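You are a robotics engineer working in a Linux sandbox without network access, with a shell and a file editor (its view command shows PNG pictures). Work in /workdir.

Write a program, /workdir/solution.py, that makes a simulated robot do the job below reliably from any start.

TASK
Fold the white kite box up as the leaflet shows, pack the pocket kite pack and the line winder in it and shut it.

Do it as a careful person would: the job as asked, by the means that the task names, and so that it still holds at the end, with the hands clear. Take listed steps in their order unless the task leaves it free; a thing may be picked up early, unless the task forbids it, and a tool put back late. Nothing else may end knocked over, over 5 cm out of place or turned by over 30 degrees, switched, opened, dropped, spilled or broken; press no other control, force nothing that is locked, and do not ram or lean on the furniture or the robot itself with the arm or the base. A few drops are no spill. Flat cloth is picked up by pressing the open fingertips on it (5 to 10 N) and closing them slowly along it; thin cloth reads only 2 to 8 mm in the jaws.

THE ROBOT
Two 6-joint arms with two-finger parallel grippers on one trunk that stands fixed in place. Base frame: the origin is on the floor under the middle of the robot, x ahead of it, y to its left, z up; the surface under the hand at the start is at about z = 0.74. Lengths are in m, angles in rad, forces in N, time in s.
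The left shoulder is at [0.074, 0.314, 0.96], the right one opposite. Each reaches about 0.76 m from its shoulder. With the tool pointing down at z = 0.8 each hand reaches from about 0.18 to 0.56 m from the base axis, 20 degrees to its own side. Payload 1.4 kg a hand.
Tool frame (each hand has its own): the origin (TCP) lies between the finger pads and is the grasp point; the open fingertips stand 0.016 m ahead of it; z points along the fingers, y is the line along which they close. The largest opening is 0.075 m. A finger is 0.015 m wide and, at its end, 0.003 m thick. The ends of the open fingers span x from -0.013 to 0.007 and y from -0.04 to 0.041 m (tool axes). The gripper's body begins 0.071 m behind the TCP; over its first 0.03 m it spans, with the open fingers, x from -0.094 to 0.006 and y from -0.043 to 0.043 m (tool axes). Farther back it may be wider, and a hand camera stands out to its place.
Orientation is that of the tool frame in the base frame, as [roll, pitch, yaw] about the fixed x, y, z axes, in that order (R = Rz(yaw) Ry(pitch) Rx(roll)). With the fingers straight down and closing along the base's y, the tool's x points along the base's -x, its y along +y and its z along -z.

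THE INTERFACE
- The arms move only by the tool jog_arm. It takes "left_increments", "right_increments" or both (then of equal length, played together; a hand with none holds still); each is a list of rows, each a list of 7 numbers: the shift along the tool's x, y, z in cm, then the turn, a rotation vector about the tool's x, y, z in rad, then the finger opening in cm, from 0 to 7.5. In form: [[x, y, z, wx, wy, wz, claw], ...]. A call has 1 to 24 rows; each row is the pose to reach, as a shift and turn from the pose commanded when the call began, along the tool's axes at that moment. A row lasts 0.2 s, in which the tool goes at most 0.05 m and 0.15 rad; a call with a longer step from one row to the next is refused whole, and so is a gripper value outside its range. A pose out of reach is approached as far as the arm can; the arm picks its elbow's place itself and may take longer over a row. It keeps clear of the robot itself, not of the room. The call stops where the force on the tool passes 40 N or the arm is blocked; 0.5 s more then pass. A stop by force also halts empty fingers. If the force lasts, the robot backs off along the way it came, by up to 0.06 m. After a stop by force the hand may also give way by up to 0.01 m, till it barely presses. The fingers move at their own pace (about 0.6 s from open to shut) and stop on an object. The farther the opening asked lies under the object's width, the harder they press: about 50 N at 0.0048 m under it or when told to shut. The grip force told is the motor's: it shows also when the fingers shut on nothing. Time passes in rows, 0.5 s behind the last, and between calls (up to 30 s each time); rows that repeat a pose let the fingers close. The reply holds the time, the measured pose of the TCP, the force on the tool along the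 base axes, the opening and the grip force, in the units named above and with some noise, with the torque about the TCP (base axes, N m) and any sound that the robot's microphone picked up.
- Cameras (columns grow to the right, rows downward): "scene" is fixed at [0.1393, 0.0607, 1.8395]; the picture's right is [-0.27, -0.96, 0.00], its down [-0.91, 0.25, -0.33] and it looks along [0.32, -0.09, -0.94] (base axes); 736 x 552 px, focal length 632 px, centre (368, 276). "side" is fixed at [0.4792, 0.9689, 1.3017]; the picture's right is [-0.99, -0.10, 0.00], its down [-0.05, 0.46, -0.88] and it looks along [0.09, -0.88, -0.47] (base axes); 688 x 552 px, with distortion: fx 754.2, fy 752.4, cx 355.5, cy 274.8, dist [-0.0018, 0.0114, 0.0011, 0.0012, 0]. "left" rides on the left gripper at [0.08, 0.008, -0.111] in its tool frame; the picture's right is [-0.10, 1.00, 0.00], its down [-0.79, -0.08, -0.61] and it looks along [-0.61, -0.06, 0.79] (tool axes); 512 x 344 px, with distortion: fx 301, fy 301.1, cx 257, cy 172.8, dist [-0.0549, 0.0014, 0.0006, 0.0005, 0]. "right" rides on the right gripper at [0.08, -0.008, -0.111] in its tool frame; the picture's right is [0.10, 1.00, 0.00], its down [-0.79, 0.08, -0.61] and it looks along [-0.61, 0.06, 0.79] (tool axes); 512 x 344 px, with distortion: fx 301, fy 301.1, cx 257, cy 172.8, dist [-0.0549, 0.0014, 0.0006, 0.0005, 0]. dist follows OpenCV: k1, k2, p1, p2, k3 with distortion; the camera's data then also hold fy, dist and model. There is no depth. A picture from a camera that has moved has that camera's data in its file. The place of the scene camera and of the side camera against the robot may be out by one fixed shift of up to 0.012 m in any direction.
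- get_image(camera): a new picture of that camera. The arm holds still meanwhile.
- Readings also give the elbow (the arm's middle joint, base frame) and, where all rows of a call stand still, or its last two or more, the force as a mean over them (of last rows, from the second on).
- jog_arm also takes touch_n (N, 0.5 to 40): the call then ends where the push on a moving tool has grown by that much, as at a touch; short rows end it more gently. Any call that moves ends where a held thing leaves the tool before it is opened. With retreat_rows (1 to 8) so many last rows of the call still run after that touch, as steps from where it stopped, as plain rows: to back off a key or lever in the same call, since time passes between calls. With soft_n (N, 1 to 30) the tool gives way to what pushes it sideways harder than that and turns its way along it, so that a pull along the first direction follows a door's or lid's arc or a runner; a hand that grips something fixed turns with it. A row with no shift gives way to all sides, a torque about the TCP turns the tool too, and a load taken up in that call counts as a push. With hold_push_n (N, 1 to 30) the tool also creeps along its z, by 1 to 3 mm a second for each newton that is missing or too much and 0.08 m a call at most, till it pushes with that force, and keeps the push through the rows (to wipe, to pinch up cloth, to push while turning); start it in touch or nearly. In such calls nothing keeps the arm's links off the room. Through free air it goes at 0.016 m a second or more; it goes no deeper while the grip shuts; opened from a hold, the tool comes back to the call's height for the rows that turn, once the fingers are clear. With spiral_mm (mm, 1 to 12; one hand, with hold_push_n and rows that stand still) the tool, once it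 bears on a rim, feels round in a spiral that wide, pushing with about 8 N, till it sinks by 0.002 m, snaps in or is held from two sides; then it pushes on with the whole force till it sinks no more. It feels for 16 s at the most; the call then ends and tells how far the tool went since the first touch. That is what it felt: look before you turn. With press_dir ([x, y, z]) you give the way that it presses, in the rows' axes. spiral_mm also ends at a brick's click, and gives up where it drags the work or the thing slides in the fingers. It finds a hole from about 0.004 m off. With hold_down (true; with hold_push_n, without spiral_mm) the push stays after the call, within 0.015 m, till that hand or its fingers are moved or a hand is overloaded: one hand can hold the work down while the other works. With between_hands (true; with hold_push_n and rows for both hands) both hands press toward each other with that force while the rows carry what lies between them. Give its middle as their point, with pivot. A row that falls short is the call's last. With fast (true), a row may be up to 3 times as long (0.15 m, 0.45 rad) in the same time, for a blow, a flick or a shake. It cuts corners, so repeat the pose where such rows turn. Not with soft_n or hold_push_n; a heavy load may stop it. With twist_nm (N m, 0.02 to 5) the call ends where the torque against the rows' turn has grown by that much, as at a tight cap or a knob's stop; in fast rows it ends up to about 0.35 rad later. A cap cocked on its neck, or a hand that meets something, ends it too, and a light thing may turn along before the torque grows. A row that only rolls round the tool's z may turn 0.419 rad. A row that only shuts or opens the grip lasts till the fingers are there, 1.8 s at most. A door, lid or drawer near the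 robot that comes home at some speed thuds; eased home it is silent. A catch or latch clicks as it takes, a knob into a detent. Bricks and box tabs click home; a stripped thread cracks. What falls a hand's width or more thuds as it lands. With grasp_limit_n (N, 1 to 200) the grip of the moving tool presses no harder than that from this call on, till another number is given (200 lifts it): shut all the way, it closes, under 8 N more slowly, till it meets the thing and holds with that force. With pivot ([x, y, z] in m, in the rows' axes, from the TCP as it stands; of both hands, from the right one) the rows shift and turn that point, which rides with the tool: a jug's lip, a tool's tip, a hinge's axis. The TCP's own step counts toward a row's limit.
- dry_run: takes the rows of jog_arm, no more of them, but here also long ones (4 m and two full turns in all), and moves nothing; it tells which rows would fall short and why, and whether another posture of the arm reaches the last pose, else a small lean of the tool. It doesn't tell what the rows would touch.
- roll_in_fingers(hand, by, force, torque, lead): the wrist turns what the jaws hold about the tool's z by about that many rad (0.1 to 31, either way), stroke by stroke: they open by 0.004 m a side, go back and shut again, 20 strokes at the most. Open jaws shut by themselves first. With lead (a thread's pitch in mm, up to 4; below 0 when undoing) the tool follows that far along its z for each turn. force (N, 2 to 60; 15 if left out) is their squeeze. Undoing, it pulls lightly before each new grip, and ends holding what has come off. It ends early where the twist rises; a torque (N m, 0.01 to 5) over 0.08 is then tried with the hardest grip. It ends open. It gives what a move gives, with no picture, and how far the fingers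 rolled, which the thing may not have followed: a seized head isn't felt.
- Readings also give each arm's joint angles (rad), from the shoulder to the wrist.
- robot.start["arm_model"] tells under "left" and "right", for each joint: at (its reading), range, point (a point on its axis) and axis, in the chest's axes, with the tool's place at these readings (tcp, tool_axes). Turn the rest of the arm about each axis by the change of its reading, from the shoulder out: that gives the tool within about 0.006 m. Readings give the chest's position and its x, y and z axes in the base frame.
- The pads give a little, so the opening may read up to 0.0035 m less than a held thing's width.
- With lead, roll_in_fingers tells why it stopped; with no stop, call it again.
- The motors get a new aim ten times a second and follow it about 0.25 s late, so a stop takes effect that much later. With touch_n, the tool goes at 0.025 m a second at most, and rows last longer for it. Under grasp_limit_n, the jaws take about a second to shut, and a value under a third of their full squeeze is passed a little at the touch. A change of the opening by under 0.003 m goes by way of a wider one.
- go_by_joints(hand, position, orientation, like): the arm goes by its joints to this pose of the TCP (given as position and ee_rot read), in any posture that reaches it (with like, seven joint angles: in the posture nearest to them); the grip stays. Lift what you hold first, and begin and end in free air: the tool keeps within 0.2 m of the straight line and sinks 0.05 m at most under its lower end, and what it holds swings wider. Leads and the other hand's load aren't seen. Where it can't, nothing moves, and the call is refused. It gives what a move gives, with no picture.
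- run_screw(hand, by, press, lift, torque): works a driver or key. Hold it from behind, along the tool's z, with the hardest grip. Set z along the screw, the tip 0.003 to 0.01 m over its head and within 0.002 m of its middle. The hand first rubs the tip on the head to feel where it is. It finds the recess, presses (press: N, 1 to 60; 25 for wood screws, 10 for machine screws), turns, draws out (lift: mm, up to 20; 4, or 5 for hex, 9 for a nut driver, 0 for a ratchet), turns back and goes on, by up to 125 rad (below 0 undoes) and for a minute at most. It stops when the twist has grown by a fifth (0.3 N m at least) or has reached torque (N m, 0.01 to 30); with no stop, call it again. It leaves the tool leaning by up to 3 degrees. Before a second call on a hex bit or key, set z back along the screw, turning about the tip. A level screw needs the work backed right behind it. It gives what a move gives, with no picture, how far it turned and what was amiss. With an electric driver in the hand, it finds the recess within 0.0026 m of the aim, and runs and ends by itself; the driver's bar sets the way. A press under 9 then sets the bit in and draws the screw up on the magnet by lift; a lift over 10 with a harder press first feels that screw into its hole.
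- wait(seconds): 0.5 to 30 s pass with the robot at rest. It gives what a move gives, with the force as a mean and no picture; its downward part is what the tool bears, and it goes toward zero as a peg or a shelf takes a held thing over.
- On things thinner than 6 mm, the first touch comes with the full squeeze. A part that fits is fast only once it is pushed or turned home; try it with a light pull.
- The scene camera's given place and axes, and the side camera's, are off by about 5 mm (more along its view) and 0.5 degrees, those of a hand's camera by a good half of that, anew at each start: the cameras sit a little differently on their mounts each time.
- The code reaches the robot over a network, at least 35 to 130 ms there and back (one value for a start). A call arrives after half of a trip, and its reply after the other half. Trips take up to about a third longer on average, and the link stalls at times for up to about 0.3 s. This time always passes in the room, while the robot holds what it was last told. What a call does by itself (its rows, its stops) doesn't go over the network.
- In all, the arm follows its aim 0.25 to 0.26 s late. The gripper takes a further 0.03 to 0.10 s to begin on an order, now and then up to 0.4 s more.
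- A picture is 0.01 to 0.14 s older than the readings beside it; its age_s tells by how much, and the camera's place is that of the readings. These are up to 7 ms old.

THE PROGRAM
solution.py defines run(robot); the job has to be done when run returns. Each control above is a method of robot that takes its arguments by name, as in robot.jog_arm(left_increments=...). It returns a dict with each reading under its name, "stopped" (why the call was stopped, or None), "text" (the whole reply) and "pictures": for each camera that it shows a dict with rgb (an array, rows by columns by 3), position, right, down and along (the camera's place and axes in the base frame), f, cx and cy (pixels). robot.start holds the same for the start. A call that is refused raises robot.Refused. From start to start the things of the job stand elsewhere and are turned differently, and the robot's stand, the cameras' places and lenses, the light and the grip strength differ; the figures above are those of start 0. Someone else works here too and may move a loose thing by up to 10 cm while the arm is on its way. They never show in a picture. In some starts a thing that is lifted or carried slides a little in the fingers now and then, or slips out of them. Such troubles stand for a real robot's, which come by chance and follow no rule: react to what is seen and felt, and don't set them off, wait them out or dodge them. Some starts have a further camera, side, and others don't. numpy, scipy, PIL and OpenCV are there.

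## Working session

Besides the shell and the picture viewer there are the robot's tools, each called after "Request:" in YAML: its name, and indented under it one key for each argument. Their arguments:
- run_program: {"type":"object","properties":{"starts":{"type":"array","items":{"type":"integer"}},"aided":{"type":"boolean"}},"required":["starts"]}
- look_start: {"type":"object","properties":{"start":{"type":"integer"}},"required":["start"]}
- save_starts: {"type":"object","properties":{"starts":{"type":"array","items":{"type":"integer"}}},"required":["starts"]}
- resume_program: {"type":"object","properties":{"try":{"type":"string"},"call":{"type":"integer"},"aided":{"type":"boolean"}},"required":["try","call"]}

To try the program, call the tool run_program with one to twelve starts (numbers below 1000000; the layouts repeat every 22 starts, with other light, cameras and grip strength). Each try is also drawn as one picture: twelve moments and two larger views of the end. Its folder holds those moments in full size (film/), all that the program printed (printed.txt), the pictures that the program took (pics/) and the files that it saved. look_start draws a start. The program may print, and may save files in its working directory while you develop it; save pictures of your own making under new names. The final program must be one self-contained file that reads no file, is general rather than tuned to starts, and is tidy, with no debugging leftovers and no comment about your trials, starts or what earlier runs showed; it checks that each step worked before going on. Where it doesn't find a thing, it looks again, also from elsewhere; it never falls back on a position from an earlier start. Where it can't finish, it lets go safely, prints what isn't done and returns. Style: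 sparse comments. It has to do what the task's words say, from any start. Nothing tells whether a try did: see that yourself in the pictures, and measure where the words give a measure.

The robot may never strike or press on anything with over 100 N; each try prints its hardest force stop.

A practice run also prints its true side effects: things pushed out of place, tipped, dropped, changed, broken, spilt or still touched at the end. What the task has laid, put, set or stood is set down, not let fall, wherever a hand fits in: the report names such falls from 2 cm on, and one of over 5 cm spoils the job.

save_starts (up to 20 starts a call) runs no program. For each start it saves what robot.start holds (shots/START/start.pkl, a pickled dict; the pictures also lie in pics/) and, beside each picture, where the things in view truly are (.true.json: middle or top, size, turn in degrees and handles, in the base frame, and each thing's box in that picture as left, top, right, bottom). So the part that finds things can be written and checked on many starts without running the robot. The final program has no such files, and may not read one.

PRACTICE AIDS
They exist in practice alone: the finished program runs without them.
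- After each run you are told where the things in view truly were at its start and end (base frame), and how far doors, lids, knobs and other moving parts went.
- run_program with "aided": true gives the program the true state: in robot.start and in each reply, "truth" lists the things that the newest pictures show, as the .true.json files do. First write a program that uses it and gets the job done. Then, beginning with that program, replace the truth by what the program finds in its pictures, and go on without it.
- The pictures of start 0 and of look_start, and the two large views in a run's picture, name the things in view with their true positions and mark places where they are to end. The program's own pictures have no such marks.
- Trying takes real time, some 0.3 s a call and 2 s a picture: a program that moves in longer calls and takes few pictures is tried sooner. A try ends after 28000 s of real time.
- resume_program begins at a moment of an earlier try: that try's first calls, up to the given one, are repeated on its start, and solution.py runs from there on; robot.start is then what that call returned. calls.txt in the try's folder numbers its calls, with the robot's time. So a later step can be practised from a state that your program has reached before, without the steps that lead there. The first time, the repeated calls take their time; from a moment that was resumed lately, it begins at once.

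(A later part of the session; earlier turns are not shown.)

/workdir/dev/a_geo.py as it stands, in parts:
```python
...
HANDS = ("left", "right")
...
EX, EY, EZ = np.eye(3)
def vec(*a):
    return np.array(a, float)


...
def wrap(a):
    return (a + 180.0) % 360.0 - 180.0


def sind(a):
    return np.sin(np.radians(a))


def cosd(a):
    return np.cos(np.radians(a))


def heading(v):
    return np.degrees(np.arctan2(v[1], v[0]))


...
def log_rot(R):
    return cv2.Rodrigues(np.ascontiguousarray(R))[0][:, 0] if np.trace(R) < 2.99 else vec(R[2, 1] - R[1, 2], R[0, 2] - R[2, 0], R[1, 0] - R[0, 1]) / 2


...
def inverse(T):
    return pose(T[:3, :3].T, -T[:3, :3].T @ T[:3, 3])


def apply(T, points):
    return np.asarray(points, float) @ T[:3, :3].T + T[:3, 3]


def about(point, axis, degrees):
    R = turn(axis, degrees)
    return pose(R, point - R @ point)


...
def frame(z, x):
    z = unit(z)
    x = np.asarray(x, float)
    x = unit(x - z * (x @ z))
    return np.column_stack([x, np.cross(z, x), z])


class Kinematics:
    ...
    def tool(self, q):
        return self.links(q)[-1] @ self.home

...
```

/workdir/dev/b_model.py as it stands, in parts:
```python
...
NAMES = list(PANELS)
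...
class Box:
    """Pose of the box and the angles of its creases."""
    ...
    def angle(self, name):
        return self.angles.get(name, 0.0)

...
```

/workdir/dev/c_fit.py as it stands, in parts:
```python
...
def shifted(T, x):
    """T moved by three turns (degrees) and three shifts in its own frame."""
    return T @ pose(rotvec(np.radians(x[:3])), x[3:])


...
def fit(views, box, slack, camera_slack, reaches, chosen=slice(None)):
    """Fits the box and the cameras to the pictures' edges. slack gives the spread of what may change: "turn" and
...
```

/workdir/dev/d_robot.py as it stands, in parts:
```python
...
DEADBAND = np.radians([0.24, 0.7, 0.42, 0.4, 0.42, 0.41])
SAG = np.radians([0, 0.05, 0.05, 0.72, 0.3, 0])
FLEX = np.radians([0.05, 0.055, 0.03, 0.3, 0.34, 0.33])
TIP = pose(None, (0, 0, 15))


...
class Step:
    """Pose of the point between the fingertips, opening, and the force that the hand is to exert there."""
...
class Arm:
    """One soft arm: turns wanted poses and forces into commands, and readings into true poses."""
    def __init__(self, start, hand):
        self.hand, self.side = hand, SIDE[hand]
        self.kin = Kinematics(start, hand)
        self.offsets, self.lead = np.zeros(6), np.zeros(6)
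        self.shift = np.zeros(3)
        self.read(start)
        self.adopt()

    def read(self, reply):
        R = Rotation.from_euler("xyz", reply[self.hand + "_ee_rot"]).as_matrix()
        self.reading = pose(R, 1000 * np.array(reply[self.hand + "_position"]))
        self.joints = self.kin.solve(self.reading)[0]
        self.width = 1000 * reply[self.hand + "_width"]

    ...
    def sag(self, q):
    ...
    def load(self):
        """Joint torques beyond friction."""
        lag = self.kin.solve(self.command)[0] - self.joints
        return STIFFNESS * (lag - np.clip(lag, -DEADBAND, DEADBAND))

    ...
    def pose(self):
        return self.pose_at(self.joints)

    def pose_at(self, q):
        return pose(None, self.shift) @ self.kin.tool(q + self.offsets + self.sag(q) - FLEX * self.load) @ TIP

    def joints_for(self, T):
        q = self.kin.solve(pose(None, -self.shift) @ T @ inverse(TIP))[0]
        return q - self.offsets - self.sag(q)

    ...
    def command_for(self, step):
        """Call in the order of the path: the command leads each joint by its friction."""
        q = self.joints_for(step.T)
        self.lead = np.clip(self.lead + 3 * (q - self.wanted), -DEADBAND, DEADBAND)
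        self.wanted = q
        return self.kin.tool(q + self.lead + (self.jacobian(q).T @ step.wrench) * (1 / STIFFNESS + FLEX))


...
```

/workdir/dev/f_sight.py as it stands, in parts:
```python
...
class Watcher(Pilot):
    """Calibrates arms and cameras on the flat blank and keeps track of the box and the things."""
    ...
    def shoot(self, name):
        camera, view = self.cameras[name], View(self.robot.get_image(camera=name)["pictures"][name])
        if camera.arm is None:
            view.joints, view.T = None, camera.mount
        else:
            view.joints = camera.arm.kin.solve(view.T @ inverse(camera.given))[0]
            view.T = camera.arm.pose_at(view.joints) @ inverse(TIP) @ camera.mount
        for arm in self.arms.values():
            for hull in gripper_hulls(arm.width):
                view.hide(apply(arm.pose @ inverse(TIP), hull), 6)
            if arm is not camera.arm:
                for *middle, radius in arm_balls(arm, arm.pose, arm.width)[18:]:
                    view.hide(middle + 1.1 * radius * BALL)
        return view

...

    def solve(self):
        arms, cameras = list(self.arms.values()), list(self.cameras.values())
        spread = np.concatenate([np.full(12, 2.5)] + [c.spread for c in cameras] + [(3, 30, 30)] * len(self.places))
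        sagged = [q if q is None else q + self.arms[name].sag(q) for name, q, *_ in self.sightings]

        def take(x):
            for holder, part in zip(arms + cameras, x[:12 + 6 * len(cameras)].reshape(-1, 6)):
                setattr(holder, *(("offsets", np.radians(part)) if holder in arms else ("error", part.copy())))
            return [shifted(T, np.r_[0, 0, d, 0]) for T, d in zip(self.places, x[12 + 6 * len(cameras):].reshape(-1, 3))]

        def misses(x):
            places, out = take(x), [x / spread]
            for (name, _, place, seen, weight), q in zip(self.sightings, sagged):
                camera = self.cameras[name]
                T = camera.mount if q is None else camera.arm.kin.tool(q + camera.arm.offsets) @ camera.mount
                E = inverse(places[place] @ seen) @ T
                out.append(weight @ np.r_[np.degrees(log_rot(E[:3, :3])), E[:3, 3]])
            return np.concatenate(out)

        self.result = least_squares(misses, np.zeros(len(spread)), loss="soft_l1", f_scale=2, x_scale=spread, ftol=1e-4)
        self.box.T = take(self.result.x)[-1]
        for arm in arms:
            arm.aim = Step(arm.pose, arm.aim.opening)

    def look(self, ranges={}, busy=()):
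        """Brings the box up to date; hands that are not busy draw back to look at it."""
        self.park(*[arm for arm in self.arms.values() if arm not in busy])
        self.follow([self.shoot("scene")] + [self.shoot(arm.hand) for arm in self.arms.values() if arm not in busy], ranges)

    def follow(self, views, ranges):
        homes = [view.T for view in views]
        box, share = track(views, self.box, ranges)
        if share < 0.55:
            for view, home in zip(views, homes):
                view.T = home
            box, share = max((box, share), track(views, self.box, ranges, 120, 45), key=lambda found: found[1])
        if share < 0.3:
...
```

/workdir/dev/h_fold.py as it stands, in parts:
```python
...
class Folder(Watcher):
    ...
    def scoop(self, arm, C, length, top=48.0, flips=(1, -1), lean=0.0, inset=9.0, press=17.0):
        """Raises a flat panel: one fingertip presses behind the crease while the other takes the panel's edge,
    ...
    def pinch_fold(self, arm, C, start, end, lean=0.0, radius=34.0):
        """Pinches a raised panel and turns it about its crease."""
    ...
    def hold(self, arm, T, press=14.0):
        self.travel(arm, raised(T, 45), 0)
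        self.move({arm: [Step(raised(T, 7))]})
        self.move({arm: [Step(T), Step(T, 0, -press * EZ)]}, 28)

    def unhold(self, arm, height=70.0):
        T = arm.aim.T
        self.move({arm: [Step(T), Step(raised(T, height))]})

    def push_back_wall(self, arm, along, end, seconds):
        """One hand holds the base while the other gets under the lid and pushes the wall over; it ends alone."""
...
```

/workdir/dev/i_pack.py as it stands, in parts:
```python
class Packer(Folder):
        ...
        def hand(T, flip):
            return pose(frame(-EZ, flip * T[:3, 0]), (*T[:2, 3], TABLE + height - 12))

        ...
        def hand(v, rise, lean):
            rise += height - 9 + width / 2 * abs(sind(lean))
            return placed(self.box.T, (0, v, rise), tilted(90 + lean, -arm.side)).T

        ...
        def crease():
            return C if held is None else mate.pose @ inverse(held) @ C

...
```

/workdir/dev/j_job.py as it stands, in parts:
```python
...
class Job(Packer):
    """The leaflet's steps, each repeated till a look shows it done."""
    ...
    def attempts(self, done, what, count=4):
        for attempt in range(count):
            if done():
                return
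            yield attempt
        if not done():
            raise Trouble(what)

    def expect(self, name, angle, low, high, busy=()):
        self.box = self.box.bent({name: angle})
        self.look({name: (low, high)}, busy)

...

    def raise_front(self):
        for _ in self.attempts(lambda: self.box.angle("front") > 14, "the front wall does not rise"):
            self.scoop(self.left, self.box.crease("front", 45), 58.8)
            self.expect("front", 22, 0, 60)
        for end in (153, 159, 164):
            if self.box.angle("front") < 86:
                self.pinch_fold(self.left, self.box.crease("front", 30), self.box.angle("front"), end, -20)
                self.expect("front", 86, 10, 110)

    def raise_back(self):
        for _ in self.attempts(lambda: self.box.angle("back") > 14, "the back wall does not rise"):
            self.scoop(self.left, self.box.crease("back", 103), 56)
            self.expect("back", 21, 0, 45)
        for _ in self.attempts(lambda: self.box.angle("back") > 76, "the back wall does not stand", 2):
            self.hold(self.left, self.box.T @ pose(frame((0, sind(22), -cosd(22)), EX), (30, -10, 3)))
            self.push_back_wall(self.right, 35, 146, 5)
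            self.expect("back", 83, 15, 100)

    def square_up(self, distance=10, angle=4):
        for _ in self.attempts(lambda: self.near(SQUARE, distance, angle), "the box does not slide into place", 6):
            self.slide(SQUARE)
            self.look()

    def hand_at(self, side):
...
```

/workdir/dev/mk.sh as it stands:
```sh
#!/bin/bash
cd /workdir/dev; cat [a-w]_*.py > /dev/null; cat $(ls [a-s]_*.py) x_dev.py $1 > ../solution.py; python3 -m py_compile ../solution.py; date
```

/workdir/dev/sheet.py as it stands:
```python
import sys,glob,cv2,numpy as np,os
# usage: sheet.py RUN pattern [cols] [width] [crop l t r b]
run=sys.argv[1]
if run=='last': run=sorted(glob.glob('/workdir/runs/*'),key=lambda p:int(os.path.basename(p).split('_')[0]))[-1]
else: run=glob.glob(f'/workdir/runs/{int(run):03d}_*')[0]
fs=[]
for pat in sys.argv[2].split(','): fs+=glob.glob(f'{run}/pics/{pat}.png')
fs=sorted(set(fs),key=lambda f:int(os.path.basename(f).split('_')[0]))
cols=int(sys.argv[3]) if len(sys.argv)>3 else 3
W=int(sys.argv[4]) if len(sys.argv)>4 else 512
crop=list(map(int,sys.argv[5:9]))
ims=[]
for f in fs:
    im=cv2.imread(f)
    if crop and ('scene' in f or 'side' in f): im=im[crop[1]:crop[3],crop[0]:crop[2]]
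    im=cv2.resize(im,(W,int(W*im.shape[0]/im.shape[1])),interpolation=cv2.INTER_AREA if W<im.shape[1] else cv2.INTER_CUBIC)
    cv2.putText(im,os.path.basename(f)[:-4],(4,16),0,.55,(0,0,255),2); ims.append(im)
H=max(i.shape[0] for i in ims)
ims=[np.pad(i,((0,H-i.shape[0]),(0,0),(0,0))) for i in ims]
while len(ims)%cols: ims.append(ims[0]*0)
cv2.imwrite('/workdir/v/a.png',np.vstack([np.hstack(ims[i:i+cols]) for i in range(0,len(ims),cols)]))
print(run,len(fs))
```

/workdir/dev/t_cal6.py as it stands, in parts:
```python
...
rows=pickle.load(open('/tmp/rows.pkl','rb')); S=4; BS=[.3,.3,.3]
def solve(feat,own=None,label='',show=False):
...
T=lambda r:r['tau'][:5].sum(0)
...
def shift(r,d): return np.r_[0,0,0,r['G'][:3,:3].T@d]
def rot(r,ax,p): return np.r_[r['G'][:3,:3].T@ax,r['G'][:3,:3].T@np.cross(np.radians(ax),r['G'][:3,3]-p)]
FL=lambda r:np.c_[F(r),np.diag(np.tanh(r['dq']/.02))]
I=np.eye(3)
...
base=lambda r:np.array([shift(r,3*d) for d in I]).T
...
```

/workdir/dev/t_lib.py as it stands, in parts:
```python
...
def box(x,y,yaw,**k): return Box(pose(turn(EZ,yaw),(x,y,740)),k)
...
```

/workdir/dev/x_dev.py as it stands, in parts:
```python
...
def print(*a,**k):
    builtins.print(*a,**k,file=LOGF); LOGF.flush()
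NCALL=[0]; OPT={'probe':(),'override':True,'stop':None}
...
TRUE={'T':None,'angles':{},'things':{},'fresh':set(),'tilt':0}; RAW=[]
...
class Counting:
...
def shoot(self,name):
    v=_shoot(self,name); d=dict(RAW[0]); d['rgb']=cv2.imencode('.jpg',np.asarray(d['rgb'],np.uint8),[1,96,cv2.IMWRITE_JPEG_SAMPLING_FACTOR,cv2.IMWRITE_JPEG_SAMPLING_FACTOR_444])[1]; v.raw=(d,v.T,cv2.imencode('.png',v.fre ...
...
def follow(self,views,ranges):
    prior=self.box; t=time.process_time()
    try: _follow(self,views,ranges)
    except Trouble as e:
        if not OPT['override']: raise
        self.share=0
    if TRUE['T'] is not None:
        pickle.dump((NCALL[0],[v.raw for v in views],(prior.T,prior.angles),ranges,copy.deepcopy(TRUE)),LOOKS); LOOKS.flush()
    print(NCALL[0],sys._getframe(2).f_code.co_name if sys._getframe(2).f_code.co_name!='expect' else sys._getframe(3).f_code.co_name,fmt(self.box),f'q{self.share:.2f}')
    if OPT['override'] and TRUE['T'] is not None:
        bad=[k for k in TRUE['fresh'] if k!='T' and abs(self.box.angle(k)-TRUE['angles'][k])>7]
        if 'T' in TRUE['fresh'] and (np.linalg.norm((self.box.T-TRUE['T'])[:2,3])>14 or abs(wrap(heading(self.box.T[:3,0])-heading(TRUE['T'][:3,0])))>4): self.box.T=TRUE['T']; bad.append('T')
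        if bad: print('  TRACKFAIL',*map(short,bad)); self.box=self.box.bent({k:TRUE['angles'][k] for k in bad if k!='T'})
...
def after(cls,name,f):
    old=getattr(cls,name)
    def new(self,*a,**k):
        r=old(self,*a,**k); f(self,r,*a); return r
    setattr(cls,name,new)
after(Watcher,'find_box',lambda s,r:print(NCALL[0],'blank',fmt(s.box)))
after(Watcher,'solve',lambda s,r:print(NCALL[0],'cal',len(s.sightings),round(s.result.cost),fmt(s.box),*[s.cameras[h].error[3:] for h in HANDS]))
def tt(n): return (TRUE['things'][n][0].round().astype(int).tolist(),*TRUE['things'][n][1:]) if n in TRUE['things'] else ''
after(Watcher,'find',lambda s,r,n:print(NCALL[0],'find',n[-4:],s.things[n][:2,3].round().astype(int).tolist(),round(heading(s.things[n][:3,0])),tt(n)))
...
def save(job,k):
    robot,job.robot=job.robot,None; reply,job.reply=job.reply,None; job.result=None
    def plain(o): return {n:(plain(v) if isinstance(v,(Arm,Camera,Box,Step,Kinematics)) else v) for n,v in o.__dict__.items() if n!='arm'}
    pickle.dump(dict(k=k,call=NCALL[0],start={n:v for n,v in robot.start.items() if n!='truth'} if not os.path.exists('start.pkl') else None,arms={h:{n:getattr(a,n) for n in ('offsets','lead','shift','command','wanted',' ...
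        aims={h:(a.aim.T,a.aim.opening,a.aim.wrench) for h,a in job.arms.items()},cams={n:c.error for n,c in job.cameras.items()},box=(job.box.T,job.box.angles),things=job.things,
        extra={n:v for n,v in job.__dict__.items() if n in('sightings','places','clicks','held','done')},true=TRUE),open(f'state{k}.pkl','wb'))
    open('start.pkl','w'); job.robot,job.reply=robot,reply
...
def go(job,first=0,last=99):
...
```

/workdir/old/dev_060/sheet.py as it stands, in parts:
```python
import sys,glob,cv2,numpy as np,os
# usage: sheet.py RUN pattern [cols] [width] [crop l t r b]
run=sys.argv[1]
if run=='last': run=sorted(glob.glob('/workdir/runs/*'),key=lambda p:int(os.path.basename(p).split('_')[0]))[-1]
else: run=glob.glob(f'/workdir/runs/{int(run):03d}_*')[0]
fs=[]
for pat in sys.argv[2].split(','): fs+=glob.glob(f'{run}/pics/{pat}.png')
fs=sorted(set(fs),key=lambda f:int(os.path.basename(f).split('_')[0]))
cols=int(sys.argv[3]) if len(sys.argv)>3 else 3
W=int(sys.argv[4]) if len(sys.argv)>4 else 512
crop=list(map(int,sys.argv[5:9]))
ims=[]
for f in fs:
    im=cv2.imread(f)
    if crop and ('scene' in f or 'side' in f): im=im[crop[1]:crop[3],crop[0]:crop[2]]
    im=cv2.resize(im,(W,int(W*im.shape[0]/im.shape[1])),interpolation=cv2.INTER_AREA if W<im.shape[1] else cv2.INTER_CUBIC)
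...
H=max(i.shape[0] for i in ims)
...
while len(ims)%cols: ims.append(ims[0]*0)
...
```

```bash
cd /workdir && cat > /tmp/a.py <<'E'
exec(open('/workdir/dev/t_lib.py').read())
np.set_printoptions(precision=4)
for n in (0,11,16):
    st=pickle.load(open(f'/workdir/shots/{n}/start.pkl','rb'))
    print(n,st['chest position'],st['chest axes'])
    if n==0: print(st['arm_model']['left'])
    for h in HANDS:
        a=Arm(st,h); print(h,np.array(st[h+'_joint angles'])[[0,1,3,4,5,6]]-a.joints, a.kin.points[0],a.kin.points[1])
E
python3 /tmp/a.py
```

```text
0 [0.0001, -0.0, 0.9599] [[1.0, -0.0002, 0.0], [0.0002, 1.0, 0.0], [0.0, 0.0, 1.0]]
{'at': [-0.76585, 0.4098, 0.0, 1.43309, 1.28858, 1.57813, -0.76149], 'range': [[-2.58309, 3.01942], [-1.53589, 2.05949], [0.0, 0.0], [0.03491, 3.05433], [-1.53589, 1.53589], [0.03491, 3.10669], [-2.05949, 2.05949]], 'point': [[0.06, 0.3, -0.0409], [0.0744, 0.3138, 0.0], [0.0744, 0.3138, 0.0], [0.1503, 0.3868, 0.2421], [0.332, 0.5615, 0.2341], [0.361, 0.5894, 0.1605], [0.3326, 0.5625, 0.1248]], 'axis': [[0.0, 0.0, -1.0], [-0.6931, 0.7208, 0.0], [0.0, 0.0, 0.0], [-0.6931, 0.7208, 0.0], [-0.6931, 0.7208, 0.0], [0.7208, 0.6931, 0.01], [-0.0022, -0.0122, 0.9999]], 'slides': [False, False, False, False, False, False, False], 'tcp': [0.2889, 0.5639, -0.0063], 'tool_axes': [[-1.0, -0.0044, -0.0023], [-0.0044, 0.9999, 0.0122], [0.0022, 0.0122, -0.9999]]}
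left [-0.0003  0.0001  0.0003 -0.0015  0.0002  0.0011] [ 60.1 300.  919. ] [ 80.0449 299.9656 959.9   ]
right [-0.0002 -0.001   0.0018 -0.0018  0.0004  0.0004] [  60.1 -300.   919. ] [  80.0912 -300.0061  959.9   ]
11 [-0.0001, 0.0002, 0.9601] [[1.0, 0.0, 0.0], [0.0, 1.0, 0.0], [0.0, 0.0, 1.0]]
left [-0.0012  0.0009 -0.0035  0.0034  0.0008 -0.0007] [ 59.9 300.2 919.2] [ 79.9124 300.1528 960.1   ]
right [ 0.0003 -0.0013 -0.0006 -0.0004 -0.0009  0.0017] [  59.9 -299.8  919.2] [  79.9191 -299.7265  960.1   ]
16 [0.0, -0.0, 0.9599] [[1.0, -0.0002, 0.0], [0.0002, 1.0, 0.0], [0.0, 0.0, 1.0]]
left [-0.0005  0.0009 -0.0001  0.0009 -0.0002 -0.0001] [ 60. 300. 919.] [ 79.9542 299.9642 959.9   ]
right [ 0.0011  0.      0.0008 -0.0006  0.0008 -0.0015] [  60. -300.  919.] [  80.004  -299.9771  959.9   ]
```

```bash
cd /workdir && cat > dev/t_cal7.py <<'E'
src=open('/workdir/dev/t_cal6.py').read().split("x,_=solve(FL,base,'base')")[0]
exec(src)
def solve2(shared,own,rows=rows,test=None,BS=(3,30,30),ownsp=None):
    nf=shared(rows[0]).shape[1]; no=own(rows[0]).shape[1] if own else 0; per=12+no; N=nf+S*(2*per+3)
    def mk(rows):
        A=[];b=[]
        for r in rows:
            J=np.zeros((6,N)); J[:,:nf]=shared(r); o=nf+r['s']*(2*per+3); k=o+r['h']*per
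            J[:,k:k+6]=r['Jq']; J[:,k+6:k+12]=r['Jm']; J[:,o+2*per:o+2*per+3]=r['Jb']
            if no: J[:,k+12:k+per]=own(r)
            A.append(r['W']@J); b.append(-r['W']@(r['e']-r['Jq']@r['off']-r['Jm']@r['m']))
        return np.vstack(A),np.concatenate(b)
    A,b=mk(rows); sp=np.r_[[3]*nf,np.tile(np.r_[np.tile(np.r_[[2.5]*6,[.3]*3,[3.5]*3,[1]*no],2),BS],S)]; w=np.ones(len(b))
    for _ in range(6):
        x=np.linalg.solve(A.T@(w[:,None]*A)+np.diag(sp**-2.),A.T@(w*b)); e=A@x-b; w=1/np.sqrt(1+(e/2)**2)
    return round((4*(np.sqrt(1+(e/2)**2)-1)).sum()+.5*((x/sp)**2).sum()),x,nf
B0=lambda r:r['Jq']@FL(r)
if __name__=='__main__':
    c0=solve2(B0,base)[0]; print('ref',c0); res=[]
    Lk=lambda r,j:(np.eye(4) if j<0 else r['links'][j])
    for j in range(-1,5):
        for a in range(3):
            for mir in (0,1):
                P=lambda r:Lk(r,j)[:3,:3]@r['pts'][j+1]+Lk(r,j)[:3,3]
                f=lambda r:np.c_[B0(r),rot(r,Lk(r,j)[:3,a],P(r))*(r['side'] if mir else 1)]
                c,x,nf=solve2(f,base); res.append((c,'rot',j,a,mir,round(x[nf-1],2)))
                f=lambda r:np.c_[B0(r),3*shift(r,Lk(r,j)[:3,a])*(r['side'] if mir else 1)]
                c,x,nf=solve2(f,base); res.append((c,'shift',j,a,mir,round(3*x[nf-1],2)))
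    for j in range(6):
        for k in range(6):
            for mir in (0,1):
                f=lambda r:np.c_[B0(r),r['Jq'][:,j]*r['q'][k]*(r['side'] if mir else 1)]
                c,x,nf=solve2(f,base); res.append((c,'gain',j,k,mir,round(x[nf-1],2)))
    for a in range(3):
        f=lambda r:np.c_[B0(r),rot(r,I[a],np.array([450,50,740]))]; c,x,nf=solve2(f,base); res.append((c,'boxrot',a,round(x[nf-1],2)))
    for r in sorted(res)[:12]: print(r)
    for j in range(6):
        print('own gain',j,solve2(B0,lambda r:np.c_[base(r),r['Jq'][:,j]*r['q'][j]])[0],'own harm',solve2(B0,lambda r:np.c_[base(r),r['Jq'][:,j]*np.sin(r['q'][j]),r['Jq'][:,j]*np.cos(r['q'][j])])[0])
E
time python3 dev/t_cal7.py
```

```text
ref 774
(492, 'rot', -1, 1, 0, np.float64(-1.0))
(509, 'boxrot', 1, np.float64(-0.94))
(609, 'rot', -1, 0, 1, np.float64(0.52))
(642, 'gain', 1, 0, 0, np.float64(0.43))
(681, 'shift', 4, 2, 0, np.float64(-2.01))
(692, 'rot', 4, 0, 1, np.float64(-2.77))
(694, 'gain', 2, 0, 0, np.float64(0.34))
(697, 'gain', 1, 4, 0, np.float64(0.21))
(739, 'gain', 2, 4, 0, np.float64(0.15))
(742, 'gain', 3, 0, 0, np.float64(0.28))
(748, 'gain', 1, 5, 0, np.float64(-0.04))
(750, 'gain', 4, 4, 0, np.float64(1.17))
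own gain 0 772 own harm 767
own gain 1 769 own harm 757
own gain 2 751 own harm 746
own gain 3 767 own harm 760
own gain 4 753 own harm 758
own gain 5 769 own harm 763
real	0m4.114s
user	0m7.798s
sys	0m0.212s
```

```bash
cd /workdir && cat > dev/t_cal8.py <<'E'
exec(open('/workdir/dev/t_cal7.py').read().split("if __name__")[0])
B1=lambda r:np.c_[B0(r),rot(r,I[1],r['pts'][0])]
def rep(label,sh,own):
    c,x,nf=solve2(sh,own); no=own(rows[0]).shape[1] if own else 0
    print(label,c,x[:nf]); per=12+no
    print('    box',*[x[nf+s*(2*per+3)+2*per:][:3].round(1) for s in range(S)])
    if no: print('    own',*[x[nf+s*(2*per+3)+h*per+12:][:no].round(1) for s in range(S) for h in (0,1)])
    return c
rep('none',B1,None); rep('tilt',B1,tilt); rep('leng',B1,leng); c0=rep('base',B1,base); rep('b+t',B1,lambda r:np.c_[base(r),tilt(r)])
res=[]
Lk=lambda r,j:(np.eye(4) if j<0 else r['links'][j])
for j in range(-1,5):
    for a in range(3):
        for mir in (0,1):
            P=lambda r:Lk(r,j)[:3,:3]@r['pts'][j+1]+Lk(r,j)[:3,3]
            f=lambda r:np.c_[B1(r),rot(r,Lk(r,j)[:3,a],P(r))*(r['side'] if mir else 1)]
            c,x,nf=solve2(f,None); res.append((c,'rot',j,a,mir,float(round(x[nf-1],2))))
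            f=lambda r:np.c_[B1(r),3*shift(r,Lk(r,j)[:3,a])*(r['side'] if mir else 1)]
            c,x,nf=solve2(f,None); res.append((c,'shift',j,a,mir,float(round(3*x[nf-1],2))))
for j in range(6):
    for k in range(6):
        for mir in (0,1):
            f=lambda r:np.c_[B1(r),r['Jq'][:,j]*r['q'][k]*(r['side'] if mir else 1)]
            c,x,nf=solve2(f,None); res.append((c,'gain',j,k,mir,float(round(x[nf-1],2))))
for r in sorted(res)[:8]: print(r)
E
time python3 dev/t_cal8.py
```

```text
none 522 [ 0.05  0.08  0.6   1.06 -0.13 -0.07 -0.06 -0.03 -0.05 -0.03 -0.97]
    box [ 0.1  5.5 -4. ] [-0.4  4.6 -1.8] [-0.3  5.9 -0.5] [ 2.4 11.9 21.7]
tilt 485 [ 0.05  0.07  0.59  0.97 -0.13 -0.08 -0.05 -0.03 -0.05 -0.03 -0.88]
    box [ 0.2  5.5 -4.2] [-0.4  4.4 -1.8] [-0.4  5.6 -0.5] [ 2.4 12.1 21.9]
    own [ 1.1 -0.1] [ 0.2 -0.7] [0.3 0.2] [ 0.4 -0.4] [-0.4  0.8] [-0.1 -0.1] [-0.6  0.4] [ 0.2 -0.1]
leng 480 [ 0.06  0.08  0.66  1.06 -0.12 -0.07 -0.04 -0.02 -0.04 -0.03 -1.01]
    box [-0.   6.8 -4.9] [-0.5  5.1 -2.2] [-0.1  8.6 -4.5] [ 2.3 10.  22.3]
    own [-0.4  0.1] [-0.8 -0.3] [-0.4  0.1] [-0.2 -0.3] [-1.8 -1. ] [-1.5 -0.7] [-1.1 -0.1] [-0.5 -0.5]
base 492 [ 0.05  0.07  0.61  1.04 -0.13 -0.07 -0.05 -0.03 -0.05 -0.03 -1.  ]
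    box [ 0.   6.8 -2.7] [-0.4  4.2 -1. ] [-0.1  5.9 -1. ] [ 2.3 12.7 21.4]
    own [ 0.6  0.  -0.3] [ 0.4 -0.4 -0.5] [ 0.2 -0.2 -0.3] [0.2 0.2 0.2] [0.  1.1 0.4] [ 0.3 -1.  -0.1] [ 0.3  0.5 -0.6] [-0.3 -0.2  1.1]
b+t 456 [ 0.05  0.06  0.59  0.93 -0.13 -0.08 -0.05 -0.03 -0.05 -0.04 -0.9 ]
    box [ 0.1  5.6 -3.3] [-0.4  4.  -1.1] [-0.2  5.8 -1.1] [ 2.3 13.  21.4]
    own [ 0.5  0.4 -0.3  1.2 -0.1] [ 0.4 -0.1 -0.7  0.2 -0.8] [ 0.2 -0.2 -0.3  0.3  0.3] [ 0.2  0.3  0.2  0.4 -0.1] [0.  1.  0.4 0.2 0.2] [ 0.3 -1.  -0.2 -0.3 -0.1] [ 0.4  0.2 -0.5 -0.6  0.3] [-0.3 -0.1  1.2  0.2  0.3]
(497, 'gain', 2, 2, 0, -0.3)
(498, 'shift', 1, 2, 0, -1.33)
(500, 'gain', 2, 1, 0, 0.42)
(500, 'gain', 3, 1, 0, 0.33)
(501, 'gain', 3, 2, 0, -0.22)
(511, 'rot', 0, 1, 0, 2.81)
(513, 'shift', 1, 0, 0, 10.28)
(515, 'gain', 4, 4, 0, 0.61)
real	0m3.720s
user	0m7.168s
sys	0m0.172s
```

```bash
cd /workdir
ls runs/031_start11 runs/062_start11; ls old old/dev_060; grep -n "scoop" old/*.py old/dev_060/e*.py runs/031_start11/*.py 2>/dev/null | cut -c1-200 | head -20; head -30 runs/031_start11/log.txt | cut -c1-160
```

```text
runs/031_start11:
calls.txt
film
film.png
log.txt
pics
printed.txt
solution.py

runs/062_start11:
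calls.txt
film
film.png
log.txt
looks.pkl
pics
printed.txt
solution.py
start.pkl
state1.pkl
state2.pkl
old:
dev_060
x_dev_old.py

old/dev_060:
a_geo.py
b_model.py
c_fit.py
d_robot.py
dry.py
e1.py
e_room.py
h_fold.py
i_pack.py
lib0.py
log.sh
mk.sh
mosaic.py
sheet.py
t_cal.py
t_cal2.py
t_cal3.py
t_lib.py
t_scan.py
t_stiff.py
x_dev.py
runs/031_start11/solution.py:633:    def scoop(self, arm, C, length, top=48.0, inset=9.0, press=17.0):
115  [427.0, 97.0] 162 front=86 back=21 fe+=-10
120 hold [427.0, 97.0] 162 front=86 back=21 fe+=-10 fe-=-10
      l tip [28.2 -9.6  3.4] aim [ 30. -10.   3.] F [  0.2  -0.1 -14.1] w 0.0
125 first [427.0, 98.0] 162 front=86 back=118 fe+=-10 fe-=-10
      l tip [28.4 -8.6  3.3] aim [29.7 -9.   3. ] F [ -0.2  -0.1 -14.2] w 0.0
      r tip [34.  33.  55.2] aim [34.7 34.9 48.5] F [-0.7 -2.1 -4. ] w 0.0
129 alone [427.0, 98.0] 162 front=85 back=118 fe+=-10 fe-=-10
      l tip [  32.  -115.3   87.6] aim [  29.7 -115.3   87.9] F [-1.4 -0.1 -0.9] w 0.0
      r tip [34.2 33.2 54.7] aim [34.7 34.9 48.5] F [-0.8 -2.3 -4.1] w 0.0
132 pushed [427.0, 98.0] 162 front=85 back=138 fe+=-10 be+=-4 fe-=-10 be-=-4
      l tip [  31.  -116.2   87.5] aim [  29.7 -115.3   87.9] F [-0.7 -0.1 -0.3] w 0.0
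      r tip [35.3 17.7 42.7] aim [34.7 16.6 33.9] F [-1.  -4.6 -8.5] w 0.0
138 back [428.0, 101.0] 162 front=85 back=82 fe+=-10 fe-=-10 be-=-4
140 later [428.0, 101.0] 162 front=85 back=82 fe+=-10 fe-=-10 be-=-4
```

```bash
cd /workdir && ls runs | tr '\n' ' ' | cut -c1-900; echo; grep -n "scoop(" runs/02[7-9]*/solution.py runs/030*/solution.py | cut -c1-220; sed -n 633,665p runs/031_start11/solution.py; python3 dev/sheet.py 062_start11 'pics/*side*,pics/24[6-9]*' 3 600 2>&1 | tail -3; ls runs/062_start11/pics | tail -8
```

```text
003_start11 004_start11 005_start11 006_start11 007_start11 008_start11 009_start11 010_start11 010_start17 011_start11 012_start11 013_start11 014_start11 015_start11 016_start11 017_start11 018_start11 019_start11 020_start11 021_start11 022_start11 023_start11 024_start11 025_start11 026_start11 027_start11 028_start11 029_start11 030_start11 031_start11 032_start11 033_start11 034_start11 035_start11 036_start11 037_start11 038_start11 039_start11 040_start11 041_start11 042_start11 043_start11 044_start11 045_start11 046_start11 047_start11 048_start11 049_start11 050_start11 051_start11 052_start11 053_start11 054_start11 055_start11 056_start11 057_start11 058_start11 059_start11 060_start11 061_start11 061_start16 061_start17 061_start3 062_start0 062_start11 

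runs/027_start11/solution.py:630:    def scoop(self, arm, C, length, top=48.0, inset=9.0, press=17.0):
runs/027_start11/solution.py:822:    print(job.scoop(L,C,58.8)); job.probe('scooped')
runs/027_start11/solution.py:826:    print(job.scoop(L,C,56)); job.probe('scooped')
runs/028_start11/solution.py:631:    def scoop(self, arm, C, length, top=48.0, inset=9.0, press=17.0):
runs/029_start11/solution.py:633:    def scoop(self, arm, C, length, top=48.0, inset=9.0, press=17.0):
runs/030_start11/solution.py:633:    def scoop(self, arm, C, length, top=48.0, inset=9.0, press=17.0):
    def scoop(self, arm, C, length, top=48.0, inset=9.0, press=17.0):
        """Raises a flat panel: one fingertip presses behind the crease while the other takes the panel's edge,
        rocks it up a little and comes back for a deeper hold."""
        wide = min(75.0, length + inset + 7)

        def step(flip, angle, span, opening, back, height=0.0, inner=press, outer=0.0):
            made = placed(C, (0, -back, HALF + height), tilted(90 + angle, flip), opening, (0, 0, -inner), flip * span / 2)
            made.wrench += placed(C, (0, 0, 0), tilted(90 + angle, flip), 0, (0, 0, -outer), -flip * span / 2).wrench
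            return made

        flip = self.best_flip(arm, lambda flip: [step(flip, a, 60, 0, inset) for a in (0, top)])
        self.travel(arm, step(flip, -2.5, wide, wide, inset, 40).T, wide)
        self.move({arm: [step(flip, -2.5, wide, wide, inset, 9, 0)]})
        self.move({arm: [step(flip, -3, wide, wide, inset, 0, 0), step(flip, -3, wide, wide, inset, outer=3)]}, 28)
        for angle, back in ((22, inset), (top, 6), (top, 5)):
            if back < inset:
                self.move({arm: [step(flip, -3, wide, wide, back, outer=2)]})
            self.move({arm: [step(flip, -3, length + back - 1, 0, back, outer=2)]}, 25, rest=5, grasp_limit_n=14)
            span = arm.width
            held = span > length - 14
            if held:
                self.move({arm: [step(flip, a, span - a / 12, 0, back - a / 16) for a in np.linspace(0, angle, 4)[1:]]})
                held = arm.width > min(span, length) - 10
            if held and angle == top:
                self.note(self.robot.wait(seconds=3))
            self.move({arm: [step(flip, angle, wide, wide, 5, inner=0.6 * press)]}, 60)
            if held and angle == top:
                break
        self.move({arm: [step(flip, top, wide, wide, 5, 15, 0), step(flip, top, wide, wide, 0, 65, 0)]})
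        return held

    def pinch_fold(self, arm, C, start, end, lean=0.0, radius=34.0):
        """Pinches a raised panel and turns it about its crease."""
    else: run=glob.glob(f'/workdir/runs/{int(run):03d}_*')[0]
                                         ~~~^^^^^
ValueError: invalid literal for int() with base 10: '062_start11'
282_left.json
282_left.png
283_right.json
283_right.png
284_scene.json
284_scene.png
285_side.json
285_side.png
```

```bash
cd /workdir && sed -n 812,832p runs/027_start11/solution.py; cat runs/027_start11/log.txt | cut -c1-160 | tail; cat dev/sheet.py
```

```text
            if a in rows:
                B=WATCH['C'] if WATCH['C'] is not None else self.box.T
                P=inverse(B)@a.pose; A=inverse(B)@a.aim.T
                f=lambda T: [apply(T,(0,s*a.width/2,0)) for s in (1,-1)]
                print('   ',NCALL[0],a.hand[0],'w',round(a.width,1),'tips',*f(P),'err',P[:3,3]-A[:3,3],'rot',np.degrees(log_rot(P[:3,:3]@A[:3,:3].T)),'F',B[:3,:3].T@a.force)
    return r
Rig.play=play
def run(robot):
    job,L,R=setup(robot,Folder,at=43)
    C=job.box.crease('front',45)
    print(job.scoop(L,C,58.8)); job.probe('scooped')
    WATCH.update(arms=[L,R],cams=('scene',),C=C)
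    job.pinch_fold(L,job.box.crease('front',30),22,152,-20); job.probe('front')
    C=job.box.crease('back',103); WATCH.update(C=C,cams=('left',))
    print(job.scoop(L,C,56)); job.probe('scooped')
    102 l w 51.7 tips [1.2 7.3 6.7] [ 1.  59.   5.6] err [1.1 8.2 6.2] rot [ 1.8 -0.2  0.2] F [ -0.6  -0.5 -17. ]
104  [427.0, 97.0] 162 front=86 back=52 fe+=-10 fe-=-10
    104 l w 51.4 tips [2.  3.5 7.8] [ 2.4 36.3 47.3] err [2.2 5.9 8.3] rot [ 2.3 -0.  -0.7] F [ -1.9   0.4 -19.5]
107  [427.0, 97.0] 162 front=86 back=21 fe+=-10 fe-=-10
    107 l w 71.8 tips [2.1 4.4 7.4] [ 1.8 49.2 63.5] err [1.9 7.7 7.2] rot [ 3.4 -0.4 -0.2] F [ 0.6 -1.3 -4.6]
109  [427.0, 97.0] 162 front=86 back=21 fe+=-10 fe-=-10
    109 l w 72.4 tips [ 1.4  2.2 67.1] [  1.3  49.7 121.8] err [1.4 1.9 1.2] rot [ 1.1 -0.4 -0.3] F [ 0.3 -0.4  1.4]
True
111 scooped [427.0, 97.0] 162 front=86 back=21 fe+=-10 fe-=-10
      l tip [104.7  84.7  96. ] aim [103.3  82.8  94.8] F [ 0.3 -0.4  1.4] w 72.4
import sys,glob,cv2,numpy as np,os
# usage: sheet.py RUN pattern [cols] [width] [crop l t r b]
run=sys.argv[1]
if run=='last': run=sorted(glob.glob('/workdir/runs/*'),key=lambda p:int(os.path.basename(p).split('_')[0]))[-1]
else: run=glob.glob(f'/workdir/runs/{int(run):03d}_*')[0]
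fs=[]
for pat in sys.argv[2].split(','): fs+=glob.glob(f'{run}/pics/{pat}.png')
fs=sorted(set(fs),key=lambda f:int(os.path.basename(f).split('_')[0]))
cols=int(sys.argv[3]) if len(sys.argv)>3 else 3
W=int(sys.argv[4]) if len(sys.argv)>4 else 512
crop=list(map(int,sys.argv[5:9]))
ims=[]
for f in fs:
    im=cv2.imread(f)
    if crop and ('scene' in f or 'side' in f): im=im[crop[1]:crop[3],crop[0]:crop[2]]
    im=cv2.resize(im,(W,int(W*im.shape[0]/im.shape[1])),interpolation=cv2.INTER_AREA if W<im.shape[1] else cv2.INTER_CUBIC)
    cv2.putText(im,os.path.basename(f)[:-4],(4,16),0,.55,(0,0,255),2); ims.append(im)
H=max(i.shape[0] for i in ims)
ims=[np.pad(i,((0,H-i.shape[0]),(0,0),(0,0))) for i in ims]
while len(ims)%cols: ims.append(ims[0]*0)
cv2.imwrite('/workdir/v/a.png',np.vstack([np.hstack(ims[i:i+cols]) for i in range(0,len(ims),cols)]))
print(run,len(fs))
```

```bash
cd /workdir && python3 - <<'E'
import re
def sub(f,a,b,n=1):
    s=open(f).read(); assert s.count(a)>=1,(f,a); open(f,'w').write(s.replace(a,b) if n==0 else s.replace(a,b,n))
f='dev/d_robot.py'
sub(f,"SAG = np.radians([0, 0.05, 0.05, 0.72, 0.3, 0])","LASH = np.radians([0.13, 0.07, 0.06, 0.03, 0.05, 0.03])\nSAG = np.radians([0, 0.05, 0.08, 0.6, 1.0, 0])")
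sub(f,"TIP = pose(None, (0, 0, 15))","TIP = pose(None, (0, 0, 15))\nTRUNK = about(vec(60, 0, 919), EY, -0.95)")
sub(f,"self.shift = np.zeros(3)","self.trunk, self.shift = TRUNK, np.zeros(3)")
sub(f,'''        return self.pose_at(self.joints)

    def pose_at(self, q):
        return pose(None, self.shift) @ self.kin.tool(q + self.offsets + self.sag(q) - FLEX * self.load) @ TIP

    def joints_for(self, T):
        q = self.kin.solve(pose(None, -self.shift) @ T @ inverse(TIP))[0]
''','''        return self.tool_at(self.bent(self.joints)) @ TIP

    def bent(self, q):
        return q + self.sag(q) - FLEX * self.load - LASH * self.lead / DEADBAND

    def tool_at(self, q):
        return pose(None, self.shift) @ self.trunk @ self.kin.tool(q + self.offsets)

    def joints_for(self, T):
        q = self.kin.solve(inverse(self.trunk) @ pose(None, -self.shift) @ T @ inverse(TIP))[0]
''')
sub(f,"return self.kin.tool(q + self.lead + (","return self.kin.tool(q + self.lead * (1 + LASH / DEADBAND) + (")
f='dev/f_sight.py'
sub(f,'''            view.joints = camera.arm.kin.solve(view.T @ inverse(camera.given))[0]
            view.T = camera.arm.pose_at(view.joints) @ inverse(TIP) @ camera.mount''','''            view.joints = camera.arm.bent(camera.arm.kin.solve(view.T @ inverse(camera.given))[0])
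            view.T = camera.arm.tool_at(view.joints) @ camera.mount''')
s=open(f).read(); a=s.index("    def solve(self):"); b=s.index("    def look(self")
s=s[:a]+'''    def solve(self):
        arms, cameras = list(self.arms.values()), list(self.cameras.values())
        spread = np.concatenate([(0.15, 0.15, 2.5, 6, 6, 1.5), np.full(12, 2.5)] + [c.spread for c in cameras]
                                + [(3, 30, 30)] * len(self.places))
        middle = pose(None, (0, 0, 919))

        def take(x):
            trunk, *parts = x[:18 + 6 * len(cameras)].reshape(-1, 6)
            for arm, part in zip(arms, parts):
                arm.offsets, arm.trunk = np.radians(part), shifted(middle, trunk) @ inverse(middle) @ TRUNK
            for camera, part in zip(cameras, parts[2:]):
                camera.error = part.copy()
            return [shifted(T, np.r_[0, 0, d, 0]) for T, d in zip(self.places, x[18 + 6 * len(cameras):].reshape(-1, 3))]

        def misses(x):
            places, out = take(x), [x / spread]
            for name, q, place, seen, weight in self.sightings:
                camera = self.cameras[name]
                E = inverse(places[place] @ seen) @ (camera.mount if q is None else camera.arm.tool_at(q) @ camera.mount)
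                out.append(weight @ np.r_[np.degrees(log_rot(E[:3, :3])), E[:3, 3]])
            return np.concatenate(out)

        self.result = least_squares(misses, np.zeros(len(spread)), loss="soft_l1", f_scale=2, x_scale=spread, ftol=1e-4)
        self.box.T = take(self.result.x)[-1]
        for arm in arms:
            arm.aim = Step(arm.pose, arm.aim.opening)

    def off_by(self, arm):
        """How far the fingertips truly are from where they are thought to be, as their camera sees the box."""
        view, tip = self.shoot(arm.hand), arm.pose[:3, 3]
        thought = view.T
        loose = {name: 1.5 for name in NAMES[1:] if abs(self.box.angle(name)) > 3}
        agree, tried = fit([view], self.box, loose, (0.25, 3), (14, 8, 5, 3, 3))[2]
        return apply(view.T @ inverse(thought), tip) - tip, agree.sum(), tried.sum()

'''+s[b:]
open(f,'w').write(s)
f='dev/j_job.py'
s=open(f).read(); a=s.index("    def raise_front(self):"); b=s.index("    def square_up(self")
s=s[:a]+'''    def raise_front(self):
        for _ in self.attempts(lambda: self.box.angle("front") > 14, "the front wall does not rise"):
            self.scoop(self.left, self.box.crease("front", 45), 58.8)
            self.expect("front", 22, 0, 60)
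        for attempt in self.attempts(lambda: self.box.angle("front") > 80, "the front wall does not stand", 3):
            self.pinch_fold(self.left, self.box.crease("front", 30), self.box.angle("front"), 152 + 4 * attempt, -20)
            self.box = self.box.bent({"front": 86, ("front ear", 1): -8, ("front ear", -1): -8})
            self.look({"front": (10, 110)})

    def raise_back(self):
        for _ in self.attempts(lambda: self.box.angle("back") > 76, "the back wall does not stand", 6):
            if self.box.angle("back") < 14:
                self.scoop(self.left, self.box.crease("back", 106), 54.5)
            self.hold(self.left, self.box.T @ pose(frame((0, sind(22), -cosd(22)), EX), (30, -10, 3)))
            if self.box.angle("back") < 14:
                self.expect("back", 21, 0, 45, [self.left])
            if self.box.angle("back") < 14:
                self.unhold(self.left)
            else:
                self.push_back_wall(self.right, 35, 146, 5)
                self.expect("back", 83, 15, 100)

'''+s[b:]
open(f,'w').write(s)
f='dev/x_dev.py'
sub(f,"[:2,3])>14 or abs(wrap(heading(self.box.T[:3,0])-heading(TRUE['T'][:3,0])))>4)","[:2,3])>28 or abs(wrap(heading(self.box.T[:3,0])-heading(TRUE['T'][:3,0])))>7)")
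sub(f,"('offsets','lead','shift',","('offsets','trunk','lead','shift',")
sub(f,"*[s.cameras[h].error[3:] for h in HANDS]))","s.result.x[:6]))")
sub(f,"def tt(n):","""def chk(s,r,arm,*a):
    who=sys._getframe(2).f_code.co_name
    if who in OPT.get('align',()):
        d,ag,tr=s.off_by(arm); print(NCALL[0],'  off',who,arm.hand[0],s.box.T[:3,:3].T@d,ag,tr)
after(Pilot,'travel',chk)
def tt(n):""")
E
cat > dev/e1.py <<'E'
def run(robot):
    OPT['align']=('scoop','pinch_fold','hold','slide','fold_ear','stand_wall','roll_side','grip','push_round','shut')
    go(Job(Counting(robot)))
E
sed -i 's/^else: run=glob.*/else: run=sorted(glob.glob(f"\/workdir\/runs\/{run if "_" in run else run.zfill(3)+"_*"}"))[0]/' dev/sheet.py; python3 - <<'E'
s=open('/workdir/dev/sheet.py').read().split('\n')
s=[("else: run=sorted(glob.glob('/workdir/runs/'+(run if '_' in run else run.zfill(3)+'_*')))[0]" if l.startswith('else: run=') else l) for l in s]
open('/workdir/dev/sheet.py','w').write('\n'.join(s))
E
dev/mk.sh e1.py; cat > /tmp/a.py <<'E'
exec(open('/workdir/dev/t_lib.py').read())
import time
for run in ('062_start11','062_start0'):
    d=pickle.load(open(f'/workdir/runs/{run}/state1.pkl','rb'))
    class R_: start=d['start']
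    job=Watcher(R_()); job.places=d['extra']['places']; job.box=Box(job.places[-1])
    job.sightings=[(n,None if q is None else q+job.arms[n].sag(q),*r) for n,q,*r in d['extra']['sightings']]
    t=time.time(); job.solve(); print(run,job.result.cost,job.result.x[:6],job.box.T[:2,3]-d['true']['T'][:2,3],heading(job.box.T[:3,0])-heading(d['true']['T'][:3,0]),time.time()-t)
E
python3 /tmp/a.py
```

```text
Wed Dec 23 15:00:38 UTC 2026
062_start11 110.66437226843902 [ 0.23 -0.03 -0.15  0.56  3.08 -1.48] [-3.5  -4.27] -0.5789352487039139 3.068230628967285
062_start0 144.26722398795619 [ 0.18  0.38  1.61  4.74 -0.12 -1.34] [-9.65  2.94] -0.16787640529474857 3.8155417442321777
```

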